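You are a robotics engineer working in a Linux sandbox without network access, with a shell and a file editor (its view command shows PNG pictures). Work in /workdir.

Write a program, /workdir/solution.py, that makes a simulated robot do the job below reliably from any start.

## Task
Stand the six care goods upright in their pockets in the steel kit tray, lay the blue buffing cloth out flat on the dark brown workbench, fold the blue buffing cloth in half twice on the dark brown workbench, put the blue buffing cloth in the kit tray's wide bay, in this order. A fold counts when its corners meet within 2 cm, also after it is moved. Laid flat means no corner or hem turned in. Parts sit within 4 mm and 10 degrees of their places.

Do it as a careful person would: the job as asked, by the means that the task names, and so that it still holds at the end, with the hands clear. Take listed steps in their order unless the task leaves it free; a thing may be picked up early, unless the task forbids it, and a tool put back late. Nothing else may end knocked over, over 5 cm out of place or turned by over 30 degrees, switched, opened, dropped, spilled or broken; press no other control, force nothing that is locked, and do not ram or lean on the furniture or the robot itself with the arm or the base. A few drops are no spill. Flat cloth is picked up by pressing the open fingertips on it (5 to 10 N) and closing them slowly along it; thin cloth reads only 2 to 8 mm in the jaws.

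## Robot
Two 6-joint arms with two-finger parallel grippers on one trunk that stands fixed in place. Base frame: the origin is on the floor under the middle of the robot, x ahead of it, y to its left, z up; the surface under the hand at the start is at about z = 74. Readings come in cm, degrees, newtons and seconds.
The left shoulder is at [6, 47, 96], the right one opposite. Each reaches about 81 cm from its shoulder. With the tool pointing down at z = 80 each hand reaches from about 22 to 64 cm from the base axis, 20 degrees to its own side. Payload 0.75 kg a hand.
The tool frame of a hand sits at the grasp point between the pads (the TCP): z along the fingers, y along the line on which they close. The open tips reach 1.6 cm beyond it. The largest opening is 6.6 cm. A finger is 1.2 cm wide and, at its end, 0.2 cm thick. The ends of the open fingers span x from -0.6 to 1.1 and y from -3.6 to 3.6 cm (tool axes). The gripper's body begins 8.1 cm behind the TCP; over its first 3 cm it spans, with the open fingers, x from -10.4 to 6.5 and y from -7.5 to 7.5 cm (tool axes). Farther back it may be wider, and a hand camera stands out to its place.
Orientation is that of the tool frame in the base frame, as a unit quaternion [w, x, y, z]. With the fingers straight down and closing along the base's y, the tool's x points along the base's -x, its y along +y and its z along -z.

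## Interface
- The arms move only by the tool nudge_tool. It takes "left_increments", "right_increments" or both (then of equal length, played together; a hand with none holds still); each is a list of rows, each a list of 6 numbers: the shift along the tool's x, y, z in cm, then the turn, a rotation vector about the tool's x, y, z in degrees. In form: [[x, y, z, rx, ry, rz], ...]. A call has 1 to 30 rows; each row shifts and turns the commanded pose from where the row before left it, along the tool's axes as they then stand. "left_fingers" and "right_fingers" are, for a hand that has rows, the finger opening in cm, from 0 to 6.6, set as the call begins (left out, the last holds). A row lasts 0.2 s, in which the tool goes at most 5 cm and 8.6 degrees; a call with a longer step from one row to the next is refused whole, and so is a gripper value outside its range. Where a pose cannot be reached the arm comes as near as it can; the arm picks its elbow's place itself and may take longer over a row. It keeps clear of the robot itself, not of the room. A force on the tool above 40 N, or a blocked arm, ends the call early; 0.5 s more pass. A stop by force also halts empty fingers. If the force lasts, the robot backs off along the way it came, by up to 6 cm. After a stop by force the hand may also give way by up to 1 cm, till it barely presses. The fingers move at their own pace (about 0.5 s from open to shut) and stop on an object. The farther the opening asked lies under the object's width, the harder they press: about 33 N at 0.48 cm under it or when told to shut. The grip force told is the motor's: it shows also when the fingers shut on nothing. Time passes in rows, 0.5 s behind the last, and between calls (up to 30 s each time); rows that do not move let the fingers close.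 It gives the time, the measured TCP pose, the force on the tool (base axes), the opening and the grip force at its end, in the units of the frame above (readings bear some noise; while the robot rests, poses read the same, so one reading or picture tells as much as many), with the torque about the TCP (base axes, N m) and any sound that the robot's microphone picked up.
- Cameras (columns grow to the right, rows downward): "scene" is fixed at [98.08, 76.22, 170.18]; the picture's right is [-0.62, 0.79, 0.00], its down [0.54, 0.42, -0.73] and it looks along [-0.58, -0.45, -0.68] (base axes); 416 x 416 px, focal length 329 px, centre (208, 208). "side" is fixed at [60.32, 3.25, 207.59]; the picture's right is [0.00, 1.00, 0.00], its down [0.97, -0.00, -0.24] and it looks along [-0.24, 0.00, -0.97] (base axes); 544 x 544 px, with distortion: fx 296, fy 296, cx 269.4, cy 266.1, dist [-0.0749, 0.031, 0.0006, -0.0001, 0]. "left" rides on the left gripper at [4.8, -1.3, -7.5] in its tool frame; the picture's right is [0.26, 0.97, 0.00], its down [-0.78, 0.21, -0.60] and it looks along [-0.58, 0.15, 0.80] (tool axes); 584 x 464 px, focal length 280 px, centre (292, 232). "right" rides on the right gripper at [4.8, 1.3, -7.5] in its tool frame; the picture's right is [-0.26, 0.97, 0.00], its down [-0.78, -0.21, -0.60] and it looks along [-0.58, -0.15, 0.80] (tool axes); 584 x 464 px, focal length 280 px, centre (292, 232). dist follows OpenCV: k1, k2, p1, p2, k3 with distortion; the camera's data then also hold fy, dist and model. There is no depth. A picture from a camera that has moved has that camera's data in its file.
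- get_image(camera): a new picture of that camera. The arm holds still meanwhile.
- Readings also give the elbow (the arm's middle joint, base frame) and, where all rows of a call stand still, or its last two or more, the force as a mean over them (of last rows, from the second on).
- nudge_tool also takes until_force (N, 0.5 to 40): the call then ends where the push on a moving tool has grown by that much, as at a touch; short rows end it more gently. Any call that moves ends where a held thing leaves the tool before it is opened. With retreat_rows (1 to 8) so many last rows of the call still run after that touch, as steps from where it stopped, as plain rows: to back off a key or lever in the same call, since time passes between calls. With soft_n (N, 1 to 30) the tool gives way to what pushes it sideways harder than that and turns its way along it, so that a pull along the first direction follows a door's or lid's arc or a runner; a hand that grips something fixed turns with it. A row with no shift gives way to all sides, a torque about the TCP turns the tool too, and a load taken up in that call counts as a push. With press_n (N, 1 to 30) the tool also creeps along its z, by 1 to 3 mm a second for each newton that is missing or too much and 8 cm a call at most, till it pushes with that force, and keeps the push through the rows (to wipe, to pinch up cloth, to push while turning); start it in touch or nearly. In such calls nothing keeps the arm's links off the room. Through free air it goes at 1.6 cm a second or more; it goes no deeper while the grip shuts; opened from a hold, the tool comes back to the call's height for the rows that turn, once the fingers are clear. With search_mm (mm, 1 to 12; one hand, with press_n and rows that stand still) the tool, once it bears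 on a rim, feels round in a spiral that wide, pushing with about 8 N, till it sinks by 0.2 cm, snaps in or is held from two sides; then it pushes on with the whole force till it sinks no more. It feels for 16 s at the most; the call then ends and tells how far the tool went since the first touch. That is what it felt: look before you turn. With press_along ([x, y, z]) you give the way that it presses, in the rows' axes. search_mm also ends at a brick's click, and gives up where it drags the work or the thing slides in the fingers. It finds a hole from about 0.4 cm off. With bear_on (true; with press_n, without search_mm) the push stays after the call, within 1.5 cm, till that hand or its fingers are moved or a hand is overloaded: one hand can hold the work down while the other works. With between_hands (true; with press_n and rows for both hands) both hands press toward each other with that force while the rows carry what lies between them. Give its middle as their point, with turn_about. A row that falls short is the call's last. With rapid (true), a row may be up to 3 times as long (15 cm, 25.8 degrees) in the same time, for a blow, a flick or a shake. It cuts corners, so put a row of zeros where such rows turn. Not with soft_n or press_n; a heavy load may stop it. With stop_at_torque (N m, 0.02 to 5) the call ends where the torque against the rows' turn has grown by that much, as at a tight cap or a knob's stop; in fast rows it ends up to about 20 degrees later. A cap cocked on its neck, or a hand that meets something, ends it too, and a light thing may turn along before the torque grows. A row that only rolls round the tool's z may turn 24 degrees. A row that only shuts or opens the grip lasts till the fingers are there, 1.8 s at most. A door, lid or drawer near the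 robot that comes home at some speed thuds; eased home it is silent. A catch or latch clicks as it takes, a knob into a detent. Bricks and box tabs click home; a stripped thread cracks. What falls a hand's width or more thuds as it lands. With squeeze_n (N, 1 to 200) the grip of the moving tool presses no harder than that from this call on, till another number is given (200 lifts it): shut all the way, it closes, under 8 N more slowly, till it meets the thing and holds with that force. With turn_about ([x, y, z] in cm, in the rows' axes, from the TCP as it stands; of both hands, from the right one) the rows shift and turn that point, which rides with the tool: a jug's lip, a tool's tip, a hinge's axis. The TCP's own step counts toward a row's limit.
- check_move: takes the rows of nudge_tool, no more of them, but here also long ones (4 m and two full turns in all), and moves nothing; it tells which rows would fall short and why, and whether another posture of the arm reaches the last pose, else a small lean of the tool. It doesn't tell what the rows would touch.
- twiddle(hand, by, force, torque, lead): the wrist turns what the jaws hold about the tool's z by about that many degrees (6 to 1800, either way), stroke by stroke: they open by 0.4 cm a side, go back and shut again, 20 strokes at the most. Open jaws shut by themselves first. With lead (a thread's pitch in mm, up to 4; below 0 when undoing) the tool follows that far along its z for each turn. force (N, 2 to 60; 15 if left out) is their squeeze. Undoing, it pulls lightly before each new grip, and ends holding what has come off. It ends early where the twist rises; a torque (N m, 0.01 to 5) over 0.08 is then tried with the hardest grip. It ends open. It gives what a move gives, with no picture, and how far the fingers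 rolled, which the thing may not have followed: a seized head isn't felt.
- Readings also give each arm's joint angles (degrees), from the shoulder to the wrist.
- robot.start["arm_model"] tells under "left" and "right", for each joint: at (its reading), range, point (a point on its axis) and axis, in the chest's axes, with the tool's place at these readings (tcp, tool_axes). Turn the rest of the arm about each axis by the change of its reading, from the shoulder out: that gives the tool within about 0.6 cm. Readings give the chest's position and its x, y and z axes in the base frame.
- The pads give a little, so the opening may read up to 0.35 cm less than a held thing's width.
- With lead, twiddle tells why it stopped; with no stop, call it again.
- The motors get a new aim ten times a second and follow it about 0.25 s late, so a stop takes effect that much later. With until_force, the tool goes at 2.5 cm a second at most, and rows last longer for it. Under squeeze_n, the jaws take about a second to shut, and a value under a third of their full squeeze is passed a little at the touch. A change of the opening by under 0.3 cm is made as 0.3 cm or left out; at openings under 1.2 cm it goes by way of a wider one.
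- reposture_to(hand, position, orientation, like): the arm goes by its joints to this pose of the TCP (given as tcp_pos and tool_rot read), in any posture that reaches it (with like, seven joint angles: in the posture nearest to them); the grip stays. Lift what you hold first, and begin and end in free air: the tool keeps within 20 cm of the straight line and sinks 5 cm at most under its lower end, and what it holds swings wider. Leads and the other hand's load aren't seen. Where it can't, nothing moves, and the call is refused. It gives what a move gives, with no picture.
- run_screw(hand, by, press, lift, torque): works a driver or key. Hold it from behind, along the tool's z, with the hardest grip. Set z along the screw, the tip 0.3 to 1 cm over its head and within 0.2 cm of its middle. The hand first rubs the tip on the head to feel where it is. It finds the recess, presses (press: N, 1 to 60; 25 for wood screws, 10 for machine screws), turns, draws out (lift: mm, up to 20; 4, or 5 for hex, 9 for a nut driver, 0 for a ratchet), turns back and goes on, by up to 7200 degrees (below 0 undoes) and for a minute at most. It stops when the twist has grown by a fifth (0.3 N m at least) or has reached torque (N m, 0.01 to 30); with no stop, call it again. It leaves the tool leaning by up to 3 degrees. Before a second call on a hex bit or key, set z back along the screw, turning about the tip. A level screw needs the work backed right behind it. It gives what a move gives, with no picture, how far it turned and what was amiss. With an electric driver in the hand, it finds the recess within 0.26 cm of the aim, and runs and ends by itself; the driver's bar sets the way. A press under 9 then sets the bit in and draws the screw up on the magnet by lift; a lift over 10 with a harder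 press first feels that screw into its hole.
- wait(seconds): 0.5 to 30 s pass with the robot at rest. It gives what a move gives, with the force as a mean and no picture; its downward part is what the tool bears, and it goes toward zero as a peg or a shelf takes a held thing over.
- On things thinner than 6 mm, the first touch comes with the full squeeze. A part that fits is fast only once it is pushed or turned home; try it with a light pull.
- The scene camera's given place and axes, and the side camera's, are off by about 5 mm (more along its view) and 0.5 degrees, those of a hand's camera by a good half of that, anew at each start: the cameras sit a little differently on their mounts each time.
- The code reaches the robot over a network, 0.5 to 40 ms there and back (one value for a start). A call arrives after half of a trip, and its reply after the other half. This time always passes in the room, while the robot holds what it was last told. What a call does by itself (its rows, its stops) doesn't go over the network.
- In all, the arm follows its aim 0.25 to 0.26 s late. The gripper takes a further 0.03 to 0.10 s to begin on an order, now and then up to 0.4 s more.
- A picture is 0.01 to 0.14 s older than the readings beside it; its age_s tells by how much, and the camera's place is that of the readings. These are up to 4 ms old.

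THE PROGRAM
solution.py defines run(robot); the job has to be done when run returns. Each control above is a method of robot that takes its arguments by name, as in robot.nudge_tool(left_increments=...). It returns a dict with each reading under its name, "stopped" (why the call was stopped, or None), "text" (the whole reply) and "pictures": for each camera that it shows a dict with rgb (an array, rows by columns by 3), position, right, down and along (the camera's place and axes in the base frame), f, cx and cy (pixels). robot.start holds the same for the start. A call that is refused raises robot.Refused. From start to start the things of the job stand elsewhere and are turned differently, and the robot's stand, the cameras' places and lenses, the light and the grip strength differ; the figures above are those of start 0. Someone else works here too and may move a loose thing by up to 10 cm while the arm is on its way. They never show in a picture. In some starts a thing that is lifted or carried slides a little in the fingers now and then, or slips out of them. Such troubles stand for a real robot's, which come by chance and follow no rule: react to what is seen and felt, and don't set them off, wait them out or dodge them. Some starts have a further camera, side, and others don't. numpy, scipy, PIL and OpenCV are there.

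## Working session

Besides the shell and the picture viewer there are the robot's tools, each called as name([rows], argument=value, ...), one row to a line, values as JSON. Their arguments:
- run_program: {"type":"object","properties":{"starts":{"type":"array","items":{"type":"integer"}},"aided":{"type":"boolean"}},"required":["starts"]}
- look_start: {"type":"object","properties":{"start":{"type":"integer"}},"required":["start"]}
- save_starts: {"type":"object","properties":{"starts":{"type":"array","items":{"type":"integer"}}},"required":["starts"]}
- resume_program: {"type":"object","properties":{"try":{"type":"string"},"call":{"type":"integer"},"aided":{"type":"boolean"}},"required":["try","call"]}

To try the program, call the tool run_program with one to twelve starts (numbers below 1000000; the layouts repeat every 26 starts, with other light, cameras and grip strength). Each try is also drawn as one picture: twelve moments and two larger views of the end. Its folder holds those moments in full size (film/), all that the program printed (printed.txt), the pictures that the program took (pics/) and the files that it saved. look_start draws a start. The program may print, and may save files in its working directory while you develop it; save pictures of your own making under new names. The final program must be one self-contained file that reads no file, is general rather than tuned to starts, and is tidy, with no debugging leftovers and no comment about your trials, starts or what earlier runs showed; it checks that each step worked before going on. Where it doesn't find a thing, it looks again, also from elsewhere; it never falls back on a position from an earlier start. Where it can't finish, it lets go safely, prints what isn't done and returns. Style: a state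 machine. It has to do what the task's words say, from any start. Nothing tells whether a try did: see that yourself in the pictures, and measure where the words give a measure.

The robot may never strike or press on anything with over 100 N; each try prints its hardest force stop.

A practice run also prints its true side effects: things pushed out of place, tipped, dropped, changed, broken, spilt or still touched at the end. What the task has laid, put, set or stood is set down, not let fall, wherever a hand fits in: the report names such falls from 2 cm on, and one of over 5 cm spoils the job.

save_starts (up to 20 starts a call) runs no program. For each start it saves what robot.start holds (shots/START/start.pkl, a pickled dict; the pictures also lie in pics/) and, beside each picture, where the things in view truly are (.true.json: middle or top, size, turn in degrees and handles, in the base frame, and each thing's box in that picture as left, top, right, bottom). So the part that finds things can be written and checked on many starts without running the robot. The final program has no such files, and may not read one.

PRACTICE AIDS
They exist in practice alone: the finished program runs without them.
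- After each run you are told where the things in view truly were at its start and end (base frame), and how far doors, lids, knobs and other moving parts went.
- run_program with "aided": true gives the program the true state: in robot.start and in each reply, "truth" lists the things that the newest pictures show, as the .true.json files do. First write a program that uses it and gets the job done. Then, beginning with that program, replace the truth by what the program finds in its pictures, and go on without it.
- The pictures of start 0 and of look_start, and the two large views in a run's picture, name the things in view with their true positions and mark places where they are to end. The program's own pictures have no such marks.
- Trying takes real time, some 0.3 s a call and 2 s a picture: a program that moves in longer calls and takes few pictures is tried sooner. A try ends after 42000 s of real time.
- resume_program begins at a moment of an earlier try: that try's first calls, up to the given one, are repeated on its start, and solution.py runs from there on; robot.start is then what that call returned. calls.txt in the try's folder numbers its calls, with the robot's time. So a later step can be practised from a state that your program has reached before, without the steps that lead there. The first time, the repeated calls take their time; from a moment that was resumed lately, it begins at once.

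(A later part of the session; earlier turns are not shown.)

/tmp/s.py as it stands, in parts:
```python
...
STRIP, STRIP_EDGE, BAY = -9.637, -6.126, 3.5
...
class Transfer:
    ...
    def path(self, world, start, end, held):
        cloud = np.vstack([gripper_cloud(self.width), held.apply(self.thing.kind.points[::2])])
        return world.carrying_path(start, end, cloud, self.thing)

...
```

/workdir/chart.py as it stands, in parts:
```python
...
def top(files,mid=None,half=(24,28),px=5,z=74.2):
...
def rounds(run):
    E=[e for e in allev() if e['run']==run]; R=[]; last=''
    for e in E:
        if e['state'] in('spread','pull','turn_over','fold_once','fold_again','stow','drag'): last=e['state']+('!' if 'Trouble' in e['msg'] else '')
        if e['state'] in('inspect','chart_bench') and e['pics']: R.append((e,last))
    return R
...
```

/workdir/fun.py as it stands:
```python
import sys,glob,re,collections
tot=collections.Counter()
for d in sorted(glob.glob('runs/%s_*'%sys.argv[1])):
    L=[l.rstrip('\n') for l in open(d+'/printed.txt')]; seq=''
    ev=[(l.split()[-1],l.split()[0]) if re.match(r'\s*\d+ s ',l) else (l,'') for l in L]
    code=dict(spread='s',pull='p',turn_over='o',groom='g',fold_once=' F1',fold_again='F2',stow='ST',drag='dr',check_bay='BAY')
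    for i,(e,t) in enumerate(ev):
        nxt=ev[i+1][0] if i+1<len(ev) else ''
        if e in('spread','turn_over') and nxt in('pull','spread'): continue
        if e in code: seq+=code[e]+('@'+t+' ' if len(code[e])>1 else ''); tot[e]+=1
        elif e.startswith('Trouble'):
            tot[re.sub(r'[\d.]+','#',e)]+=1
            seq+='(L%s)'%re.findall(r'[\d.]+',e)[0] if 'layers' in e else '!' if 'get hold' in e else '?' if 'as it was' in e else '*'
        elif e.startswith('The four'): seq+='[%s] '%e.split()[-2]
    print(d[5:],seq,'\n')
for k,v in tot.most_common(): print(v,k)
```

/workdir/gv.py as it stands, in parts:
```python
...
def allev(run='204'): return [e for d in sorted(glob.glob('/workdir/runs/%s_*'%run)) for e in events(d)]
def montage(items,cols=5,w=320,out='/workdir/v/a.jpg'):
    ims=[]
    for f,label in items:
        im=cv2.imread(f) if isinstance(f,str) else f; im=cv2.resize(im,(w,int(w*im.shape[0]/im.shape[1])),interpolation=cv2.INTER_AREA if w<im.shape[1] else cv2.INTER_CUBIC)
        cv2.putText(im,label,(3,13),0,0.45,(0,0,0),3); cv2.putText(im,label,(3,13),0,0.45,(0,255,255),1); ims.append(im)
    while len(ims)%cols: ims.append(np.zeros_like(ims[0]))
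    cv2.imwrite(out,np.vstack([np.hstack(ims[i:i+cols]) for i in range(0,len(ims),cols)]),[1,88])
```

View /workdir/v/a.jpg

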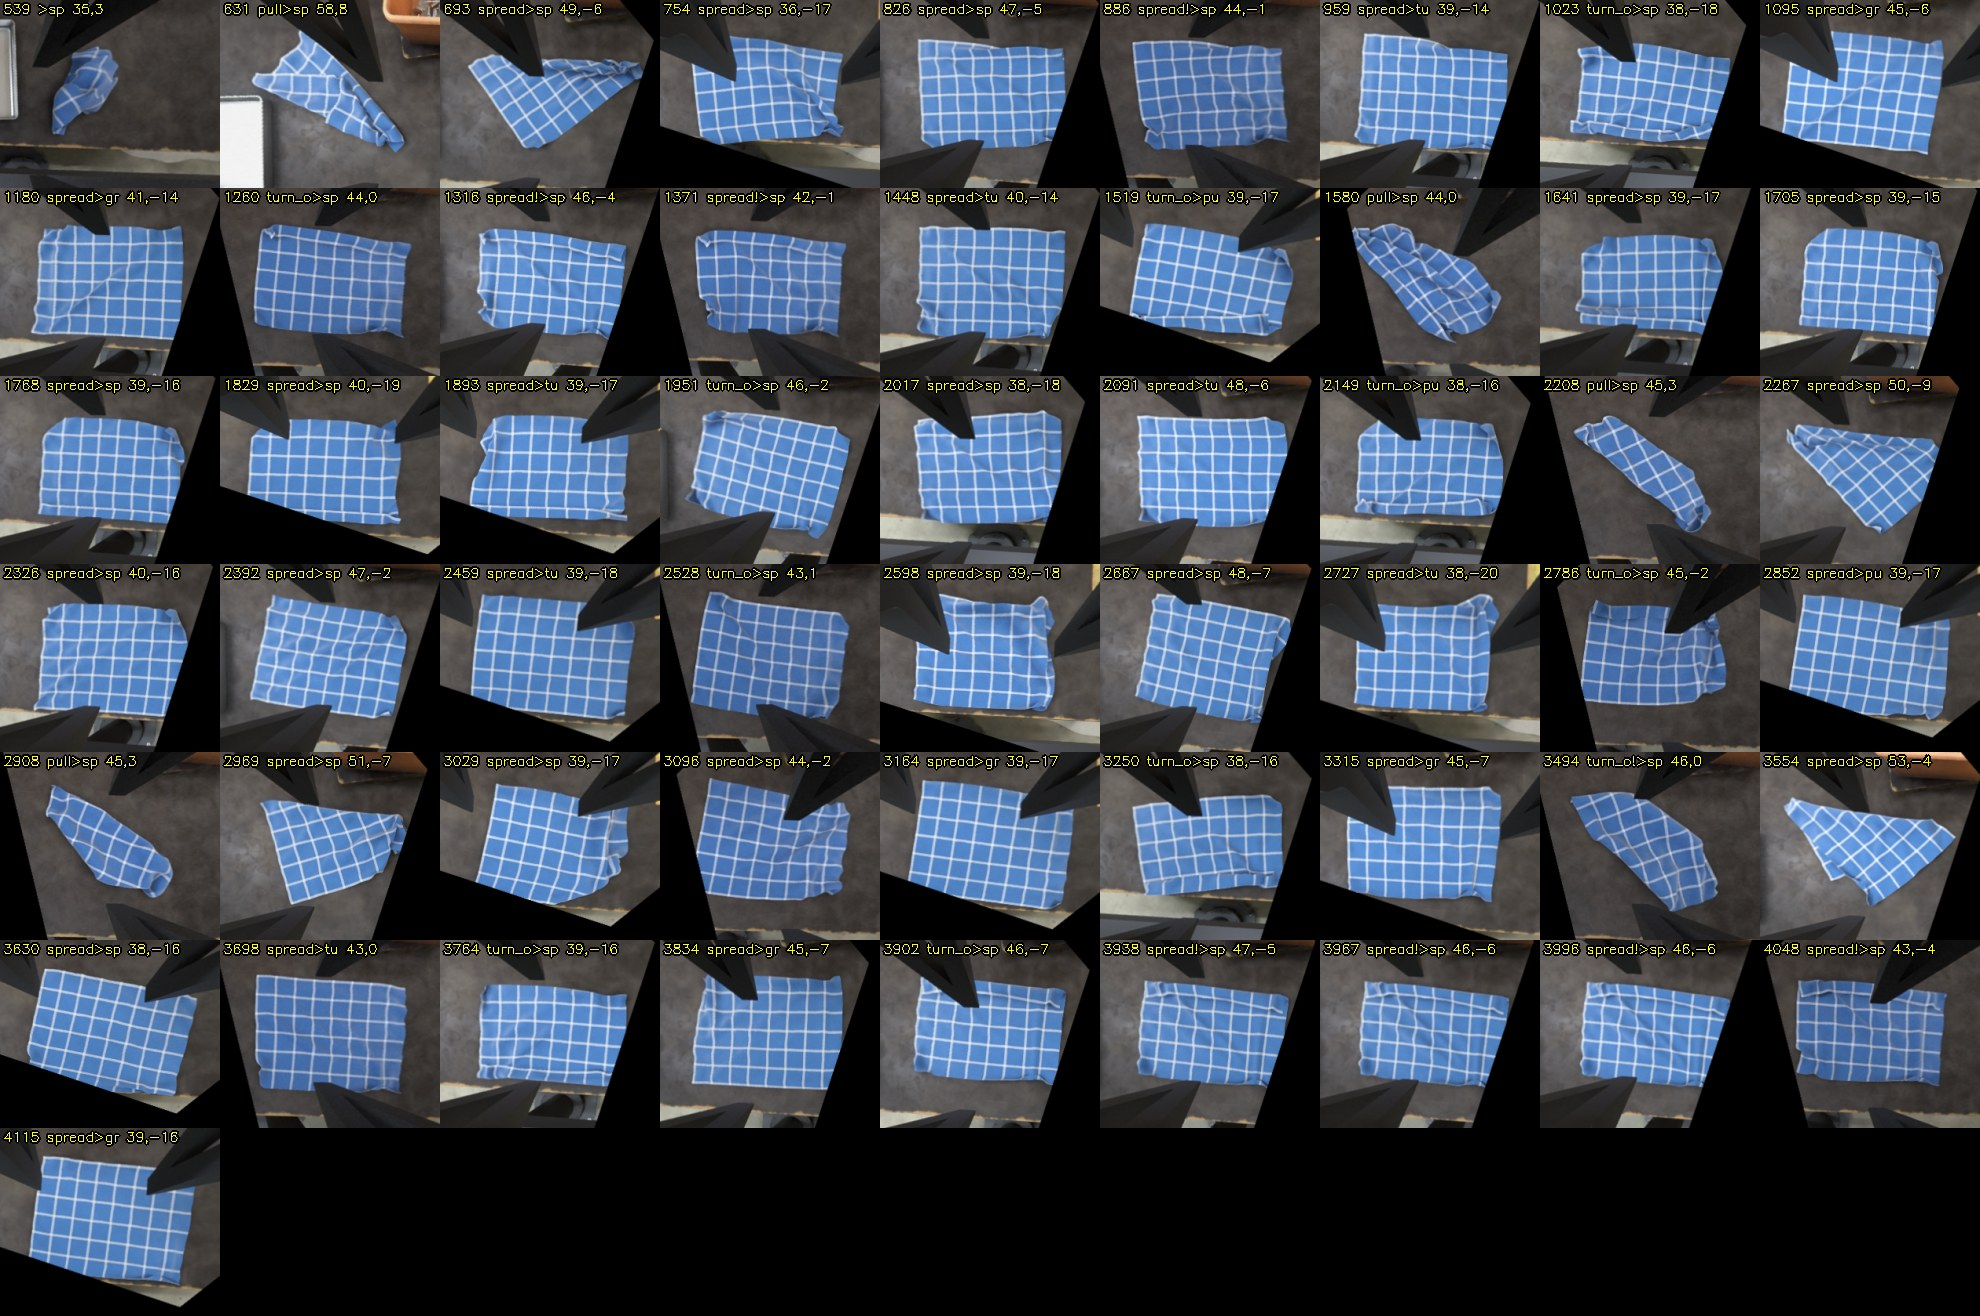

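```bash
cd /workdir; python3 - <<'E'
from gv import *
E=allev()
def crop(f,s=230):
    im=cv2.imread(f); b=(im[...,0].astype(int)-im[...,2]>45); i,j=np.nonzero(b)
    return cv2.getRectSubPix(im,(s,s),(float(j.mean()),float(max(i.mean(),s/2))))
it=[]
for e in E:
    if e['state']=='stow' and len(e['pics'])>1:
        p=e['pics']; lab='%s %d %s'%(e['run'],e['t'],''.join(re.findall(r'\d\.\d+',e['msg'])))
        print(lab,[os.path.basename(f)[:-4] for f in p])
        it+=[(crop(p[-1],330),lab)]
    if e['state']=='check_bay': it+=[(crop(e['pics'][-2],260),'bay laid'),(crop(e['pics'][-1],260),'bay '+e['msg'].split()[-2])]
montage(it,6,320)
E
sed -n '/^def plan_second_fold/,/^def plan_dragging/p' /tmp/s.py | grep -v '^\s*$'
```

```text
1001 2995  ['1984_left', '1986_left', '2002_left']
1001 4796 0.31 ['3113_left', '3115_left']
1001 4863  ['3154_left', '3156_left', '3176_left']
1002 1625  ['1057_left', '1059_left', '1078_left']
1003 4963 0.34 ['3047_left', '3049_left']
1003 5027 0.28 ['3084_left', '3086_left']
1003 5145  ['3152_left', '3154_left', '3174_left']
1004 895 0.34 ['660_left', '662_left']
1004 961 0.23 ['702_left', '704_left']
1004 1025 0.32 ['740_left', '742_left']
1004 1115 0.34 ['795_left', '797_left']
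1004 1180 0.32 ['834_left', '836_left']
1005 876  ['639_left', '641_left', '655_left']
def plan_second_fold(world, arm, corners, side):
    """The grip with which the right hand folds a strip from one open corner onto the other, or None."""
    sizes = (8.4, 1.55, 3.3, ((3.4, 3.6, 38), (5.9, 5.2, 5)))
    for grip, joints in face_grips(world, [arm], corners[0], unit(corners[1] - corners[0]), side, sizes, (0, 10, -10)):
        if passage(world, joints, [[pose] for pose in itertools.chain([grip.shut()], grip.raising(), *folding_over(grip, corners[1]))]):
            return grip
    return None
def plan_first_fold(world, arms, sheet):
    """How to take the flat cloth by the middles of its short hems and lay it down as a strip, or None.
    A corner with one white hem curls most readily. The half that has it on the right goes beneath, so that it ends on top, in view."""
    left, right = arms
    frame = sheet.rectangle()[0]
    middles = [(sheet.corner(1, arm.sign)[0] + sheet.corner(-1, arm.sign)[0]) / 2 for arm in arms]
    options = [folding_pinches(world, arm, middle, frame) for arm, middle in zip(arms, middles)]
    berths = Berths(world, WIDTH / 2, LENGTH, 14.5)
    berths.carried_by(arms, LENGTH - 4, 6.0)
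    end, hem = LENGTH / 2, -berths.way * WIDTH / 4
    wrist = lambda arm, x, y: np.linalg.norm(berths.at(x, y) - arm.shoulder[:2], axis=1)
    berths.cost += 0.15 * over(wrist(right, 0, end + 8.5), 55.5) ** 2 + 0.15 * over(wrist(right, 0, -end - 17), 53) ** 2
    berths.cost += 0.05 * over(wrist(left, hem * 0.3, end + 13), 52) ** 2 + berths.reach(left, hem * 0.3, end - 1.4, 3.0, berths.left)
    berths.cost += 3 * (berths.drag < 7)
    way = np.sign(sheet.middle_line(0) * sheet.middle_line(1))
    for sign, offset in ((1, 0.3 * hem), (-1, 0 * hem)):
        berths.keep_clear([offset + x for x in (-6.5, 2, 10.4)], (sign * (end + 10), sign * (end + 15.5)), 1.5)
    for way, plan_on, pinches in itertools.product((way, -way), (plan_stowing_cloth, plan_dragging), pinch_pairs(options, 2)):
        carry = Carry(pinches)
        for lay in berths.best(1e3 * (berths.way != way), 20):
            side = -lay.way * lay.frame.R[:, 0]
            corners = [lay.frame.apply((0, y, 0)) + side * WIDTH / 4 for y in (-end, end)]
            span = carry.station[4]
            if carry.passable(world, lay.lifting(carry, span) + lay.lowering(carry, span)) \
                    and plan_second_fold(world, right, corners, side) \
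                    and plan_on(world, arms, corners[1], -lay.frame.R[:, 1], side):
                return middles, carry, lay
    return None
Stowing = collections.namedtuple("Stowing", "spin carrying laying leaving")
def stowing(grip, way, roll):
    """The poses that carry the folded cloth to the tray's bay, lay it in and leave it.
    The far end lands first and trails. At the last the hand swerves, so that the loose corners trail too and cannot tuck under."""
    tray = grip.world.tray
    spin = wrap(heading(way * tray.R[:, 1]) - heading(grip.inward))
    inward, side = about_z(spin) @ grip.inward, about_z(spin) @ grip.side
    hem = tray.apply((BAY, 0, FLOOR)) - 8.7 * inward + (7.3 - grip.inset) * side
    at = lambda behind, aside, height, lean=roll: grip.pose(hem + (grip.depth + behind) * inward + aside * side + height * UP, lean, spin)
    stations = ((21, -3.6, 21), (19, -3.0, 18.7), (15, -1.6, 15.5), (11, -0.2, 12), (6.5, 1.4, 8.3), (3, 2.1, 5), (1.2, 1.5, 3.2), (0.3, 0.6, 2), (0, 0, 1.3))
    high = grip.hem + 30 * UP + 8 * grip.way
    across = flat(at(*stations[0]).apply(FINGERTIP) - high)
    carrying = [grip.pose(grip.hem + 15 * UP + 7 * grip.way, 35)]
    carrying += [grip.pose(high + share * across, 35, share * spin) for share in np.linspace(0, 1, 7)]
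    return Stowing(spin, carrying, [at(*station) for station in stations], [at(-1.5, 0, 3), at(-2.6, 0, 5.5, 0.8 * roll), at(-2.6, 0, 12, 0.3 * roll)])
def plan_stowing_cloth(world, arms, corner, inward, side, inset=5.5):
    """The left hand's grip on the folded cloth and how it takes it to the bay, or None."""
    for grip, joints in face_grips(world, arms, corner, inward, side, (inset, 2.25, 2.6, ((4.5, 6.0, 45),)), (0, 12)):
        for roll, way in itertools.product((35, 27, 19), sorted((1, -1), key=lambda way: -way * world.tray.R[:, 1] @ inward)):
            plan = stowing(grip, way, roll)
            poses = [grip.shut()] + grip.raising() + plan.carrying + plan.laying + plan.leaving
            if passage(world, joints, [[pose] for pose in poses], 0.1, 1.4):
                return grip, plan
    return None
def plan_dragging(world, arms, corner, inward, side):
```

View /workdir/v/a.jpg

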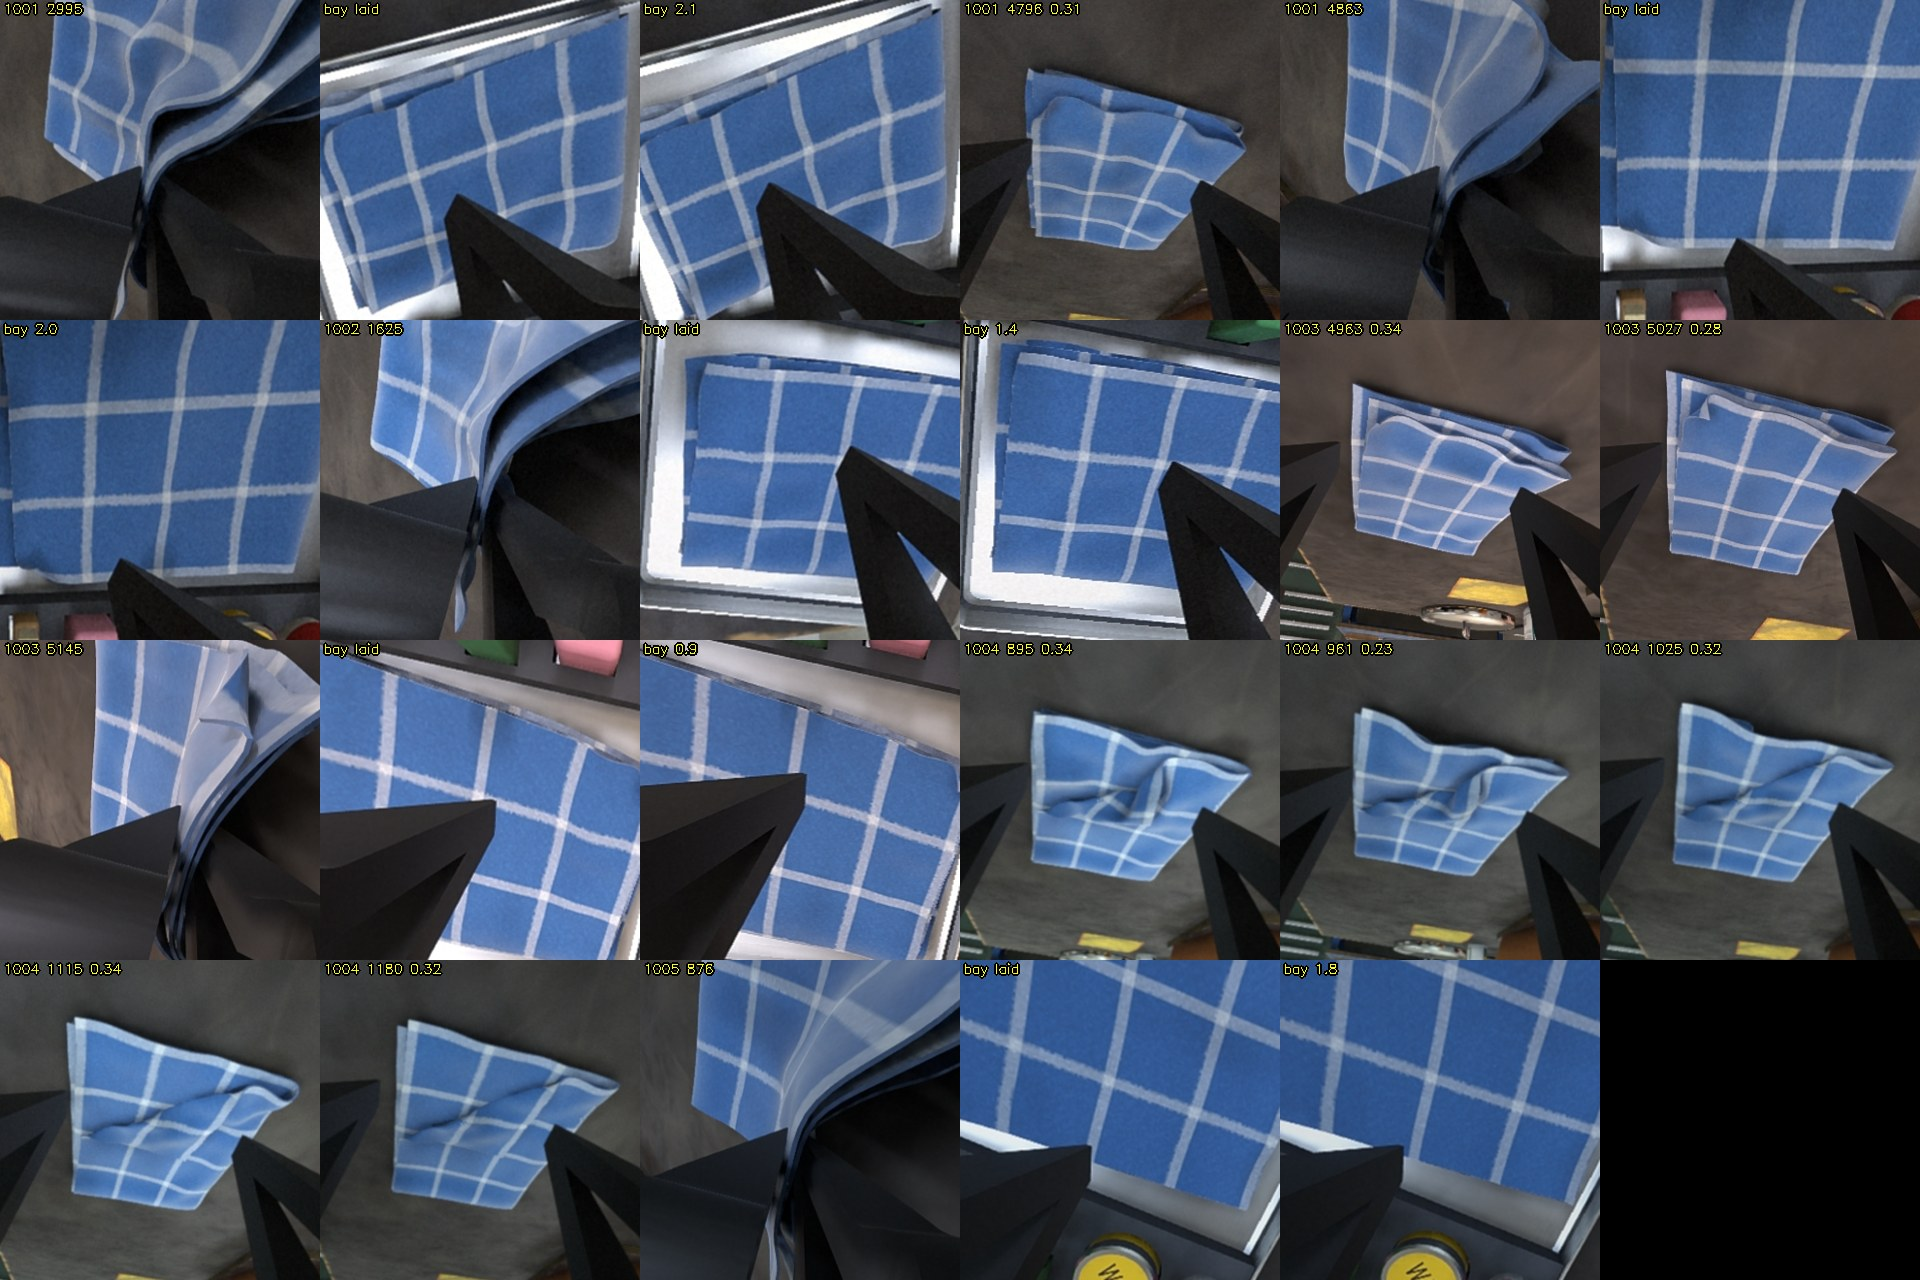

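```bash
cd /workdir; python3 - <<'E'
from gv import *
E=allev()
it=[]
for e in E:
    if e['state']=='check_bay' and e['run']!='1002':
        it+=[(e['pics'][-1],e['run']+' bay '+e['msg'].split()[-2])]
        if e['run']=='1003': it+=[(e['pics'][-2],'laid'),(e['pics'][0],'tray')]
montage(it,3,584)
E
```

```text
(no output)
```

View /workdir/v/a.jpg

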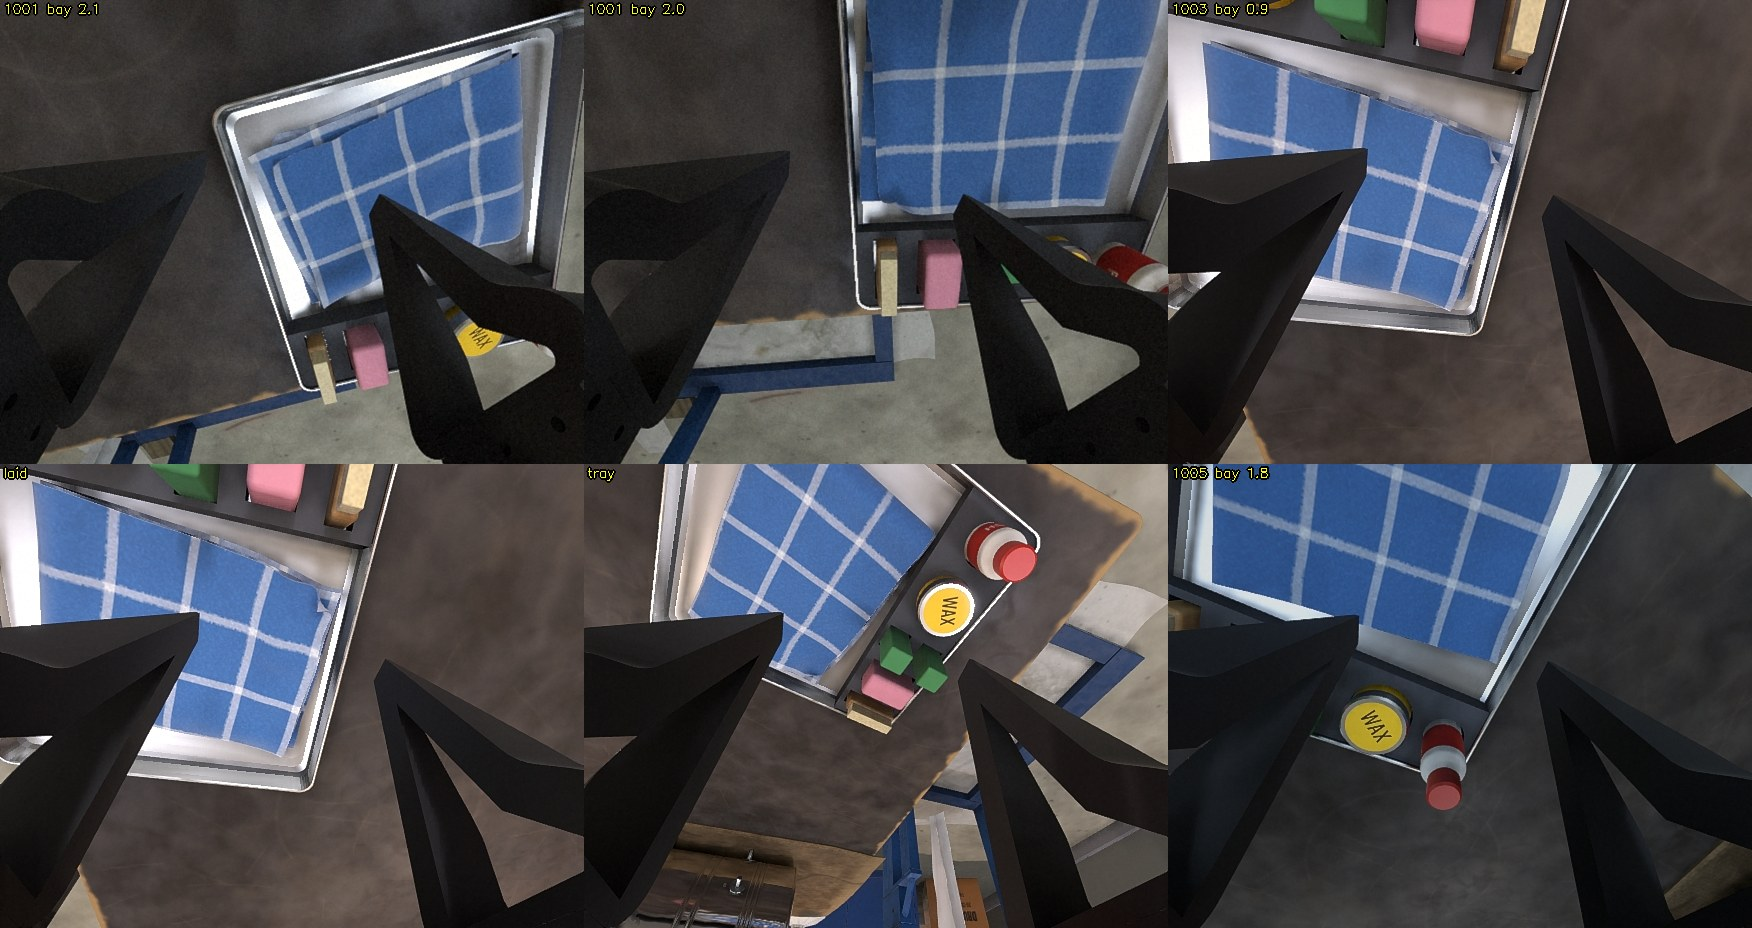

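```bash
cd /workdir; python3 - <<'E'
from chart import *
it=[]
for run,t0,t1 in (('1002',650,1430),('1004',1950,3400),('1001',1500,2800)):
    for e,last in rounds(run):
        if t0<=e['t']<=t1 and last=='spread':
            im,m=top(e['pics'],half=(19,24),px=7)
            if (im[...,0].astype(int)-im[...,2]>30).mean()>0.42: it.append((im,'%s %d >%s %d,%d'%(run,e['t'],e['next'][1][:2]+'>'+e['next'][2][:2],*m)))
print(len(it)); montage(it[:36],6,330)
E
sed -n '/^class Pinch/,/^class FaceGrip/p' /tmp/s.py | grep -v '^\s*$'; sed -n '/^class Lay[(:]/,/^def folding_pinches/p' /tmp/s.py | grep -v '^\s*$'
```

```text
31
class Pinch:
    """How a hand sets its open fingertips on the cloth round a point, with its camera facing `yaw`.
    It leans about the line of its fingertips as far as reach and room ask; `joints` is None where no lean will do.
    A `roll` lets it reach farther, but then only one fingertip bears."""
    def __init__(self, world, arm, point, yaw, eye_distance=18.0, roll=0.0):
        self.world, self.arm, self.point, self.yaw = world, arm, on_bench(point), yaw
        self.level, self.eye_distance, self.roll = pointing_down(yaw), eye_distance, roll
        axis, roll_axis = (np.cross(way * np.sign(way @ (self.point - arm.shoulder)), UP) for way in self.level.T[:2])
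        rolled = turn(roll * roll_axis) @ self.level
        least, self.joints = lean_needed(arm, self.point, rolled, axis, 57.5), None
        for self.lean in [lean for lean in (least, least + 10, least + 20, least + 30) if lean <= 48] + [-5, -12, -24] * int(least == 0):
            R = turn(self.lean * axis) @ rolled
            edge = vec(0.5 * np.clip(-R[2, 0] / 0.15, -1, 1), 0, 0)
            self.tool = Pose(self.point + 0.2 * UP - R @ (FINGERTIP + edge), R)
            self.gap = min(world.gaps(self.tool.apply(snug_cloud(SPREAD)))[1:].min(), self.tool.apply(GRIPPER[-8:])[:, 2].min() - BENCH - 0.8)
            self.joints = arm.joints_for(self.tool, np.zeros(6)) if self.gap > 0.8 else None
            if self.joints is not None:
                break
    def shifted(self, shift):
        return Pinch(self.world, self.arm, self.point + shift, self.yaw, self.eye_distance, self.roll)
    def nudged(self, shift):
        """The shifted pinch if the hand reaches it, else this one."""
        pinch = self.shifted(shift)
        return self if pinch.joints is None else pinch
    def sideways(self, way):
        """The direction in which the fingers close, as far as it goes that way."""
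        closing = self.level[:, 1]
        return closing * np.clip(1.5 * closing @ unit(way), -1, 1)
    def pressing(self, force):
        """Joints at which the fingertips bear down with about that force."""
        return self.joints - 0.46 * force * JOINT_SOFTNESS * self.arm.model.jacobian(self.joints)[1][2]
    def lookout_joints(self):
        """Joints above the pinch at which the camera looks at its place, or None."""
        tool = Pose(self.point - self.tool.R @ self.arm.mount.apply(self.eye_distance * unit((0, -0.4, 1))), self.tool.R)
        for height in (8, 11, 14):
            tool = tool.shifted(over(BENCH + height, tool.apply(FINGERTIP)[2]) * UP)
            if self.world.gaps(tool.apply(gripper_cloud(OPEN))).min() > 1.0:
                return self.arm.joints_for(tool, self.joints)
        return None
    def cost(self):
        """How awkward the pinch is; infinite where the hand does not reach or fit, with some reach to spare."""
        if self.joints is None or abs(self.joints[5]) > 165 or self.joints[4] < 12 or self.lookout_joints is None \
                or self.shifted(1.8 * unit(flat(self.point - self.arm.shoulder))).joints is None:
            return np.inf
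        return (self.lean / 25) ** 2 + 0.6 * over(2.5, self.gap) + over(abs(self.joints[5]), 90) / 60
class Carry:
    """One or two hands that carry the cloth together, to stations: their middle's x, y and z, their turn and their span.
    A single hand leads the cloth away from a point `behind` it."""
    def __init__(self, pinches, behind=None):
        self.pinches, self.arms = pinches, [pinch.arm for pinch in pinches]
        self.behind = behind
        self.middle = np.mean([pinch.point for pinch in pinches], axis=0)
        self.line = pinches[0].point - (pinches[-1].point if behind is None else behind)
        self.station = vec(*self.middle[:2], BENCH + 2.2, 0, norm(pinches[0].point - pinches[-1].point))
    def tips(self, station):
        return [station[:3] + about_z(station[3]) @ unit(pinch.point - self.middle) * station[4] / 2 for pinch in self.pinches]
    def stages(self, stations, step=4.0):
        """The tools' poses on the way through the stations."""
        fine = [self.station]
        for end in stations:
            change = np.abs(end - fine[-1])
            fine += list(np.linspace(fine[-1], end, int(max(norm(change[:3]), change[3] / 3, change[4] / 2) / step) + 2)[1:])
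        return [[reaching(pinch.arm, tip, about_z(station[3]) @ pinch.level) for pinch, tip in zip(self.pinches, self.tips(station))]
                for station in fine[1:]]
    def passable(self, world, stations):
        return passage(world, {pinch.arm: pinch.joints for pinch in self.pinches}, self.stages(stations, 6.0)) is not None
@dataclasses.dataclass
class FaceGrip:
class Lay(collections.namedtuple("Lay", "frame way start end hang cost")):
    """The hanging cloth is lowered along a slope, so that its lower edge lands first and trails."""
    SHARES = (0.1, 0.25, 0.5, 0.75, 0.9, 1.0)
    def station(self, carry, x, height, span):
        spin = wrap(heading(self.frame.R[:, 1] if len(carry.arms) > 1 else self.way * self.frame.R[:, 0]) - heading(carry.line))
        return vec(*self.frame.apply((x, 0, height)), spin, span)
    def lifting(self, carry, span):
        start = self.station(carry, self.start, self.hang + 3.5, span)
        between = carry.station + (start - carry.station) * vec(0.25, 0.25, 0.7, 0.25, 0.0)
        return [carry.station + vec(0, 0, 4, 0, 0), between, start]
    def lowering(self, carry, span):
        return [self.station(carry, self.start + share * (self.end - self.start), 1.2 + (self.hang - 1.2) * (1 - share ** 1.3), span)
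                for share in self.SHARES]
    def ironing(self, carry, span):
        """For each hand, the pinch with which it lands, sweeping its corner out, and the one at which its parted fingers end."""
        strokes, ahead = [], self.way * self.frame.R[:, 0]
        station = self.lowering(carry, span)[-2]
        for held, tip in zip(carry.pinches, carry.tips(station)):
            outward, onward = (unit(tip - station[:3]), 2.3 * ahead) if len(carry.arms) > 1 else (ahead, 0)
            for roll in (0, 7, 14):
                landed = Pinch(held.world, held.arm, tip - SWEEP * outward + onward, held.yaw + station[3], roll=roll)
                parted = landed.shifted(SWEEP * outward + landed.sideways(outward) * SPREAD / 2 + 2.2 * ahead)
                if landed.joints is not None and parted.joints is not None:
                    break
            strokes.append((landed, parted))
        return strokes
def pinches_near(world, sheet, arm, place, hem):
    """The best few pinches near a place on the outline that have both fingertips on the cloth, with their costs.
    Fingers that close along the `hem` leave the least of it to turn over, and along the weave they hold best."""
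    centres = place + box_points(*[np.arange(-8, 8, 0.25)] * 2, (0,))
    distances, found = np.linalg.norm(centres - place, axis=1), {90: [], -90: []}
    for askew in np.arange(-90, 90, 22.5):
        closing = about_z(askew) @ hem
        inside = np.min([on_chart(sheet.depth, centres + side * closing) for side in (-SPREAD / 2 - 0.7, 0, SPREAD / 2 + 0.7)], 0)
        far = distances + 100 * (inside < 1.1)
        awkward = far.min() / 2 + abs(askew) / 60 + 2.2 * sheet.across_weave(place, closing)
        for facing in found:
            pinch = Pinch(world, arm, centres[far.argmin()], heading(closing) + facing)
            found[facing].append((pinch.cost + awkward, pinch))
    cost = lambda entry: entry[0]
    return sorted([entry for own in found.values() for entry in sorted(own, key=cost)[:2] if cost(entry) < 50], key=cost)
def pinch_pairs(options, count=8):
    """The best pairs of pinches, from two lists with costs, at which the arms keep clear of each other."""
    pairs = sorted(itertools.product(*options), key=lambda pair: pair[0][0] + pair[1][0])
    apart = lambda a, b: min(arms_apart({a.arm: first, b.arm: second}) for first, second in
                             ((a.joints, b.joints), (a.lookout_joints, b.joints), (a.joints, b.lookout_joints)))
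    return itertools.islice(((a, b) for (_, a), (_, b) in pairs if apart(a, b) > 2.5), count)
def continuous(pinches):
    """Whether a hand can slide from each of the pinches on to the next."""
    return all(pinch.joints is not None for pinch in pinches) and np.abs(np.diff([pinch.joints for pinch in pinches], axis=0)).max() < 8
def folding_pinches(world, arm, middle, frame):
```

View /workdir/v/a.jpg

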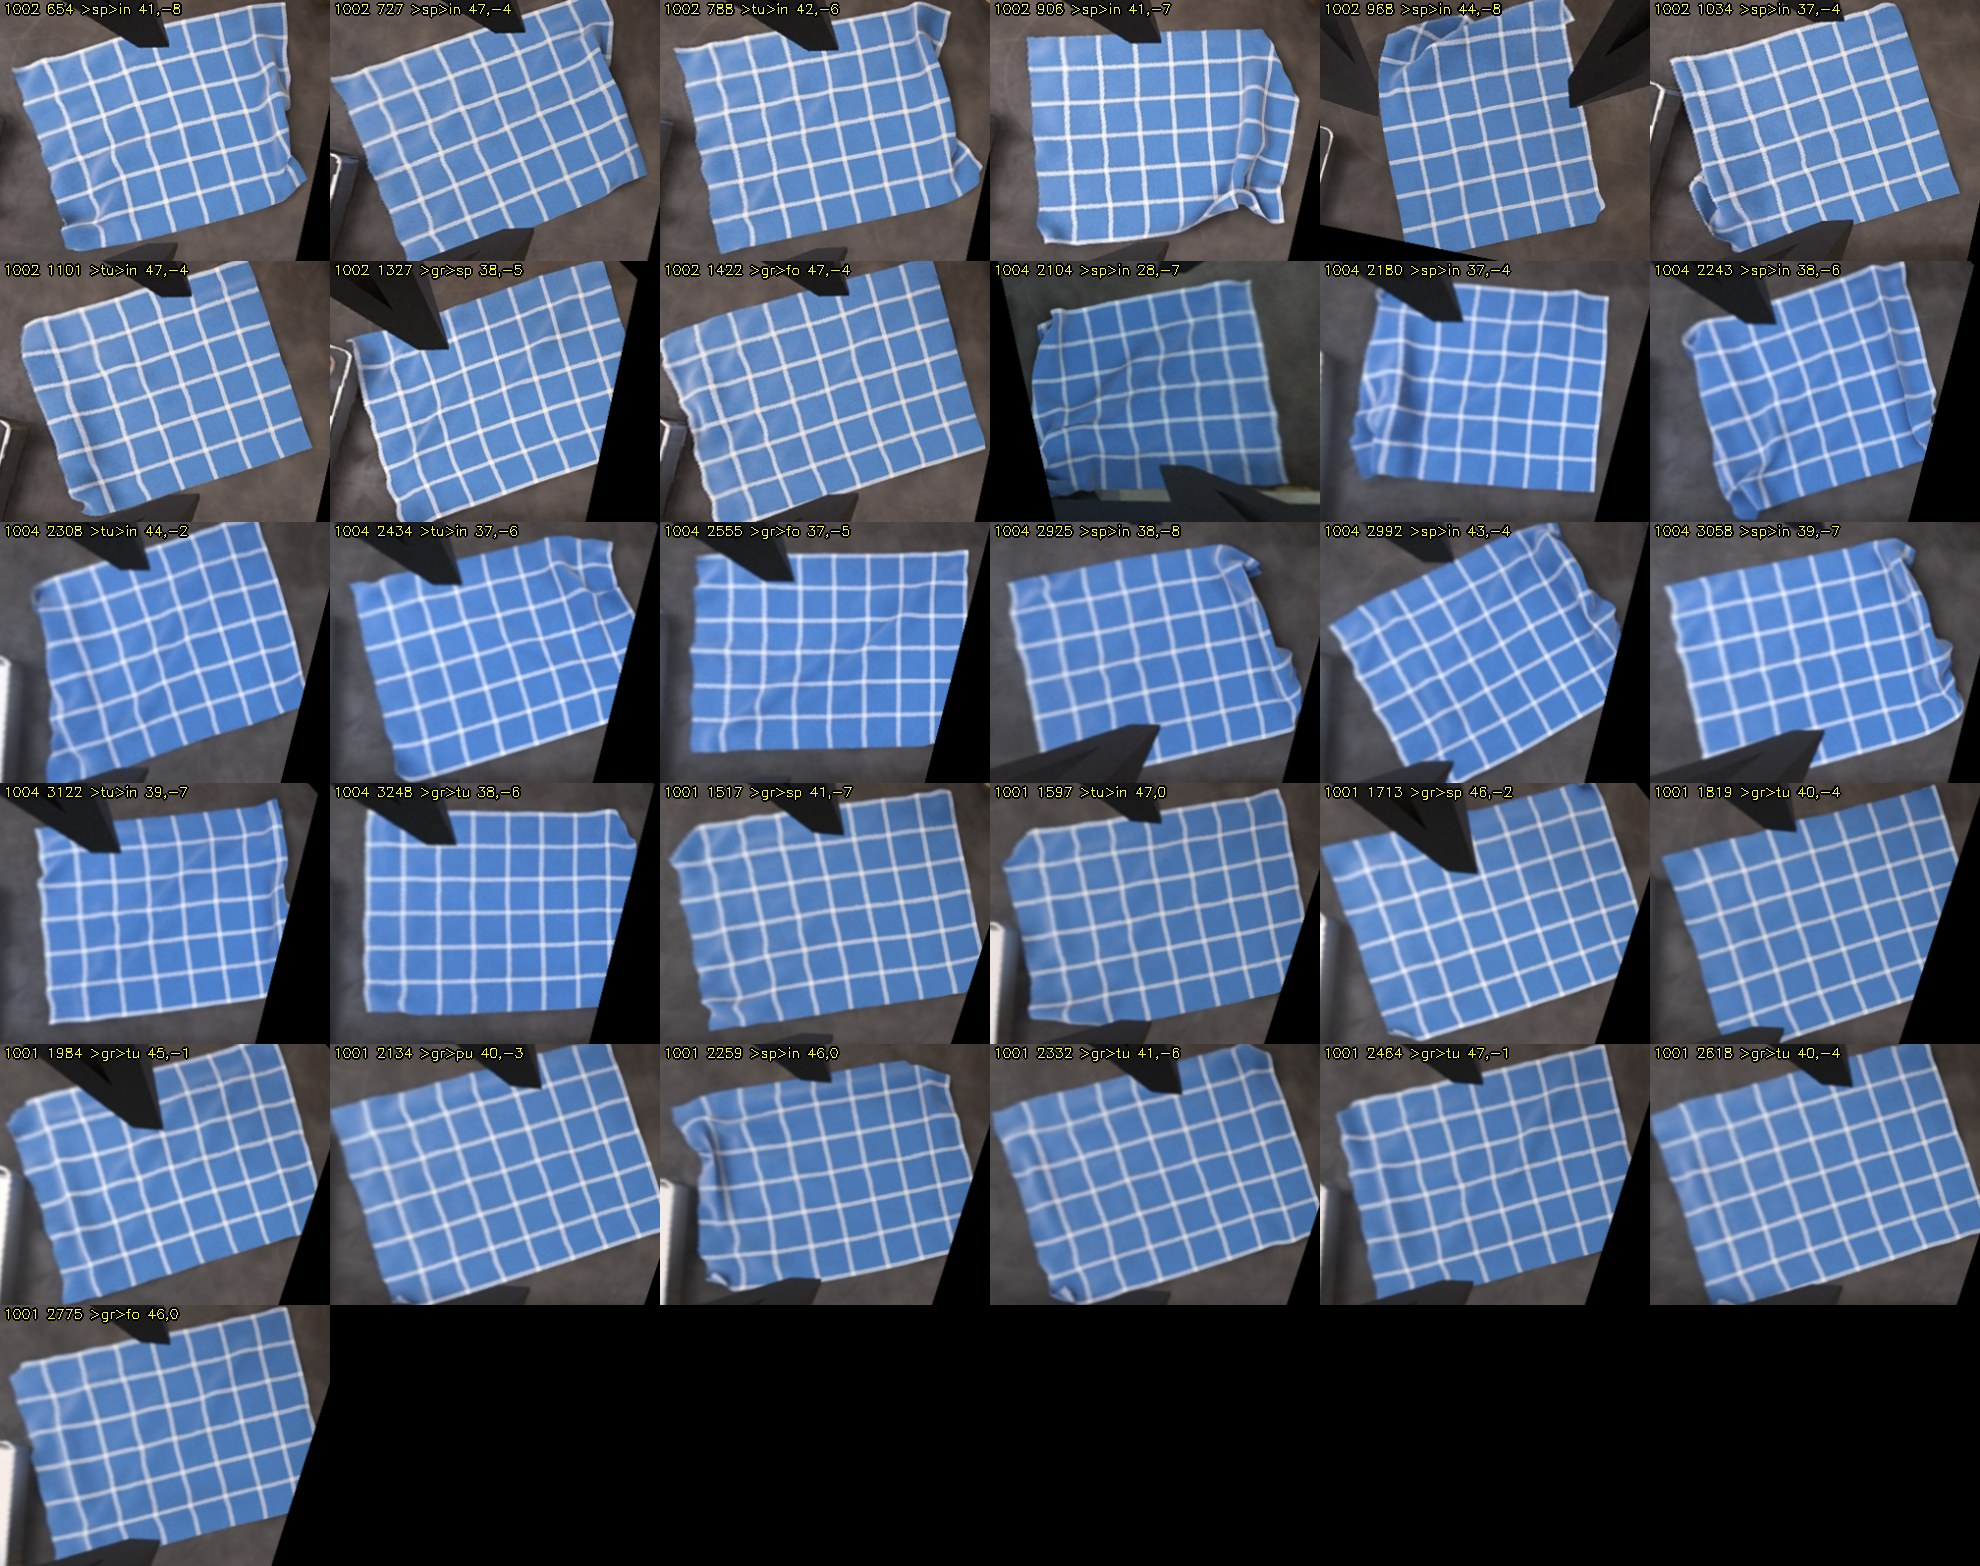

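```bash
cd /workdir; python3 fun.py 204 | grep '^204' | python3 -c "
import sys,re,collections
n=collections.Counter(); g=collections.Counter(); f=collections.Counter()
for l in sys.stdin:
    s=l.split(' ',1)[1]; s=re.sub(r'F1@\d+','F',s); s=re.sub(r'(F2|ST|BAY|dr)@\d+|\(L[\d.]+\)|\[\w.*?\]| |\*','',s); s=re.sub(r'[spo][!?]','',s)
    for seg in s.strip().split('p'):
        seg=seg.split('F')[0]+('F' if 'F' in seg else ''); k=0
        for m in re.finditer(r'(o?s|o)(g*)(F?)',seg):
            k+=len(m[1]); key=(m[1],k); n[key]+=1; g[key]+=bool(m[2]); f[key]+=bool(m[3])
for k in sorted(n): print(k,n[k],g[k],f[k],end=' | ')
"; python3 - <<'E'
from chart import *
it=[]
for run in map(str,range(1001,1007)):
    for e,last in rounds(run):
        if last=='fold_once':
            im,m=top(e['pics'],half=(14,24),px=7)
            it.append((im,'%s %d >%s %d,%d'%(run,e['t'],e['next'][1][:2]+'>'+e['next'][2][:2],*m)))
it.sort(key=lambda i:i[1].split()[2]); print(len(it)); montage(it,6,330)
E
```

```text
('o', 6) 2 1 0 | ('o', 7) 2 1 0 | ('o', 8) 1 0 0 | ('o', 9) 1 0 0 | ('o', 10) 3 0 0 | ('os', 4) 4 2 1 | ('os', 5) 7 6 3 | ('os', 6) 7 3 0 | ('os', 7) 5 3 0 | ('os', 8) 7 4 3 | ('os', 9) 5 2 1 | ('os', 10) 4 2 1 | ('os', 12) 1 1 0 | ('os', 14) 1 1 1 | ('s', 1) 51 1 0 | ('s', 2) 42 15 7 | ('s', 3) 27 10 4 | ('s', 4) 16 4 1 | ('s', 5) 11 1 0 | ('s', 6) 7 2 0 | ('s', 7) 5 2 0 | ('s', 8) 5 1 0 | ('s', 9) 4 1 0 | ('s', 10) 4 1 1 | ('s', 11) 1 0 0 | ('s', 12) 1 0 0 | 25
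```

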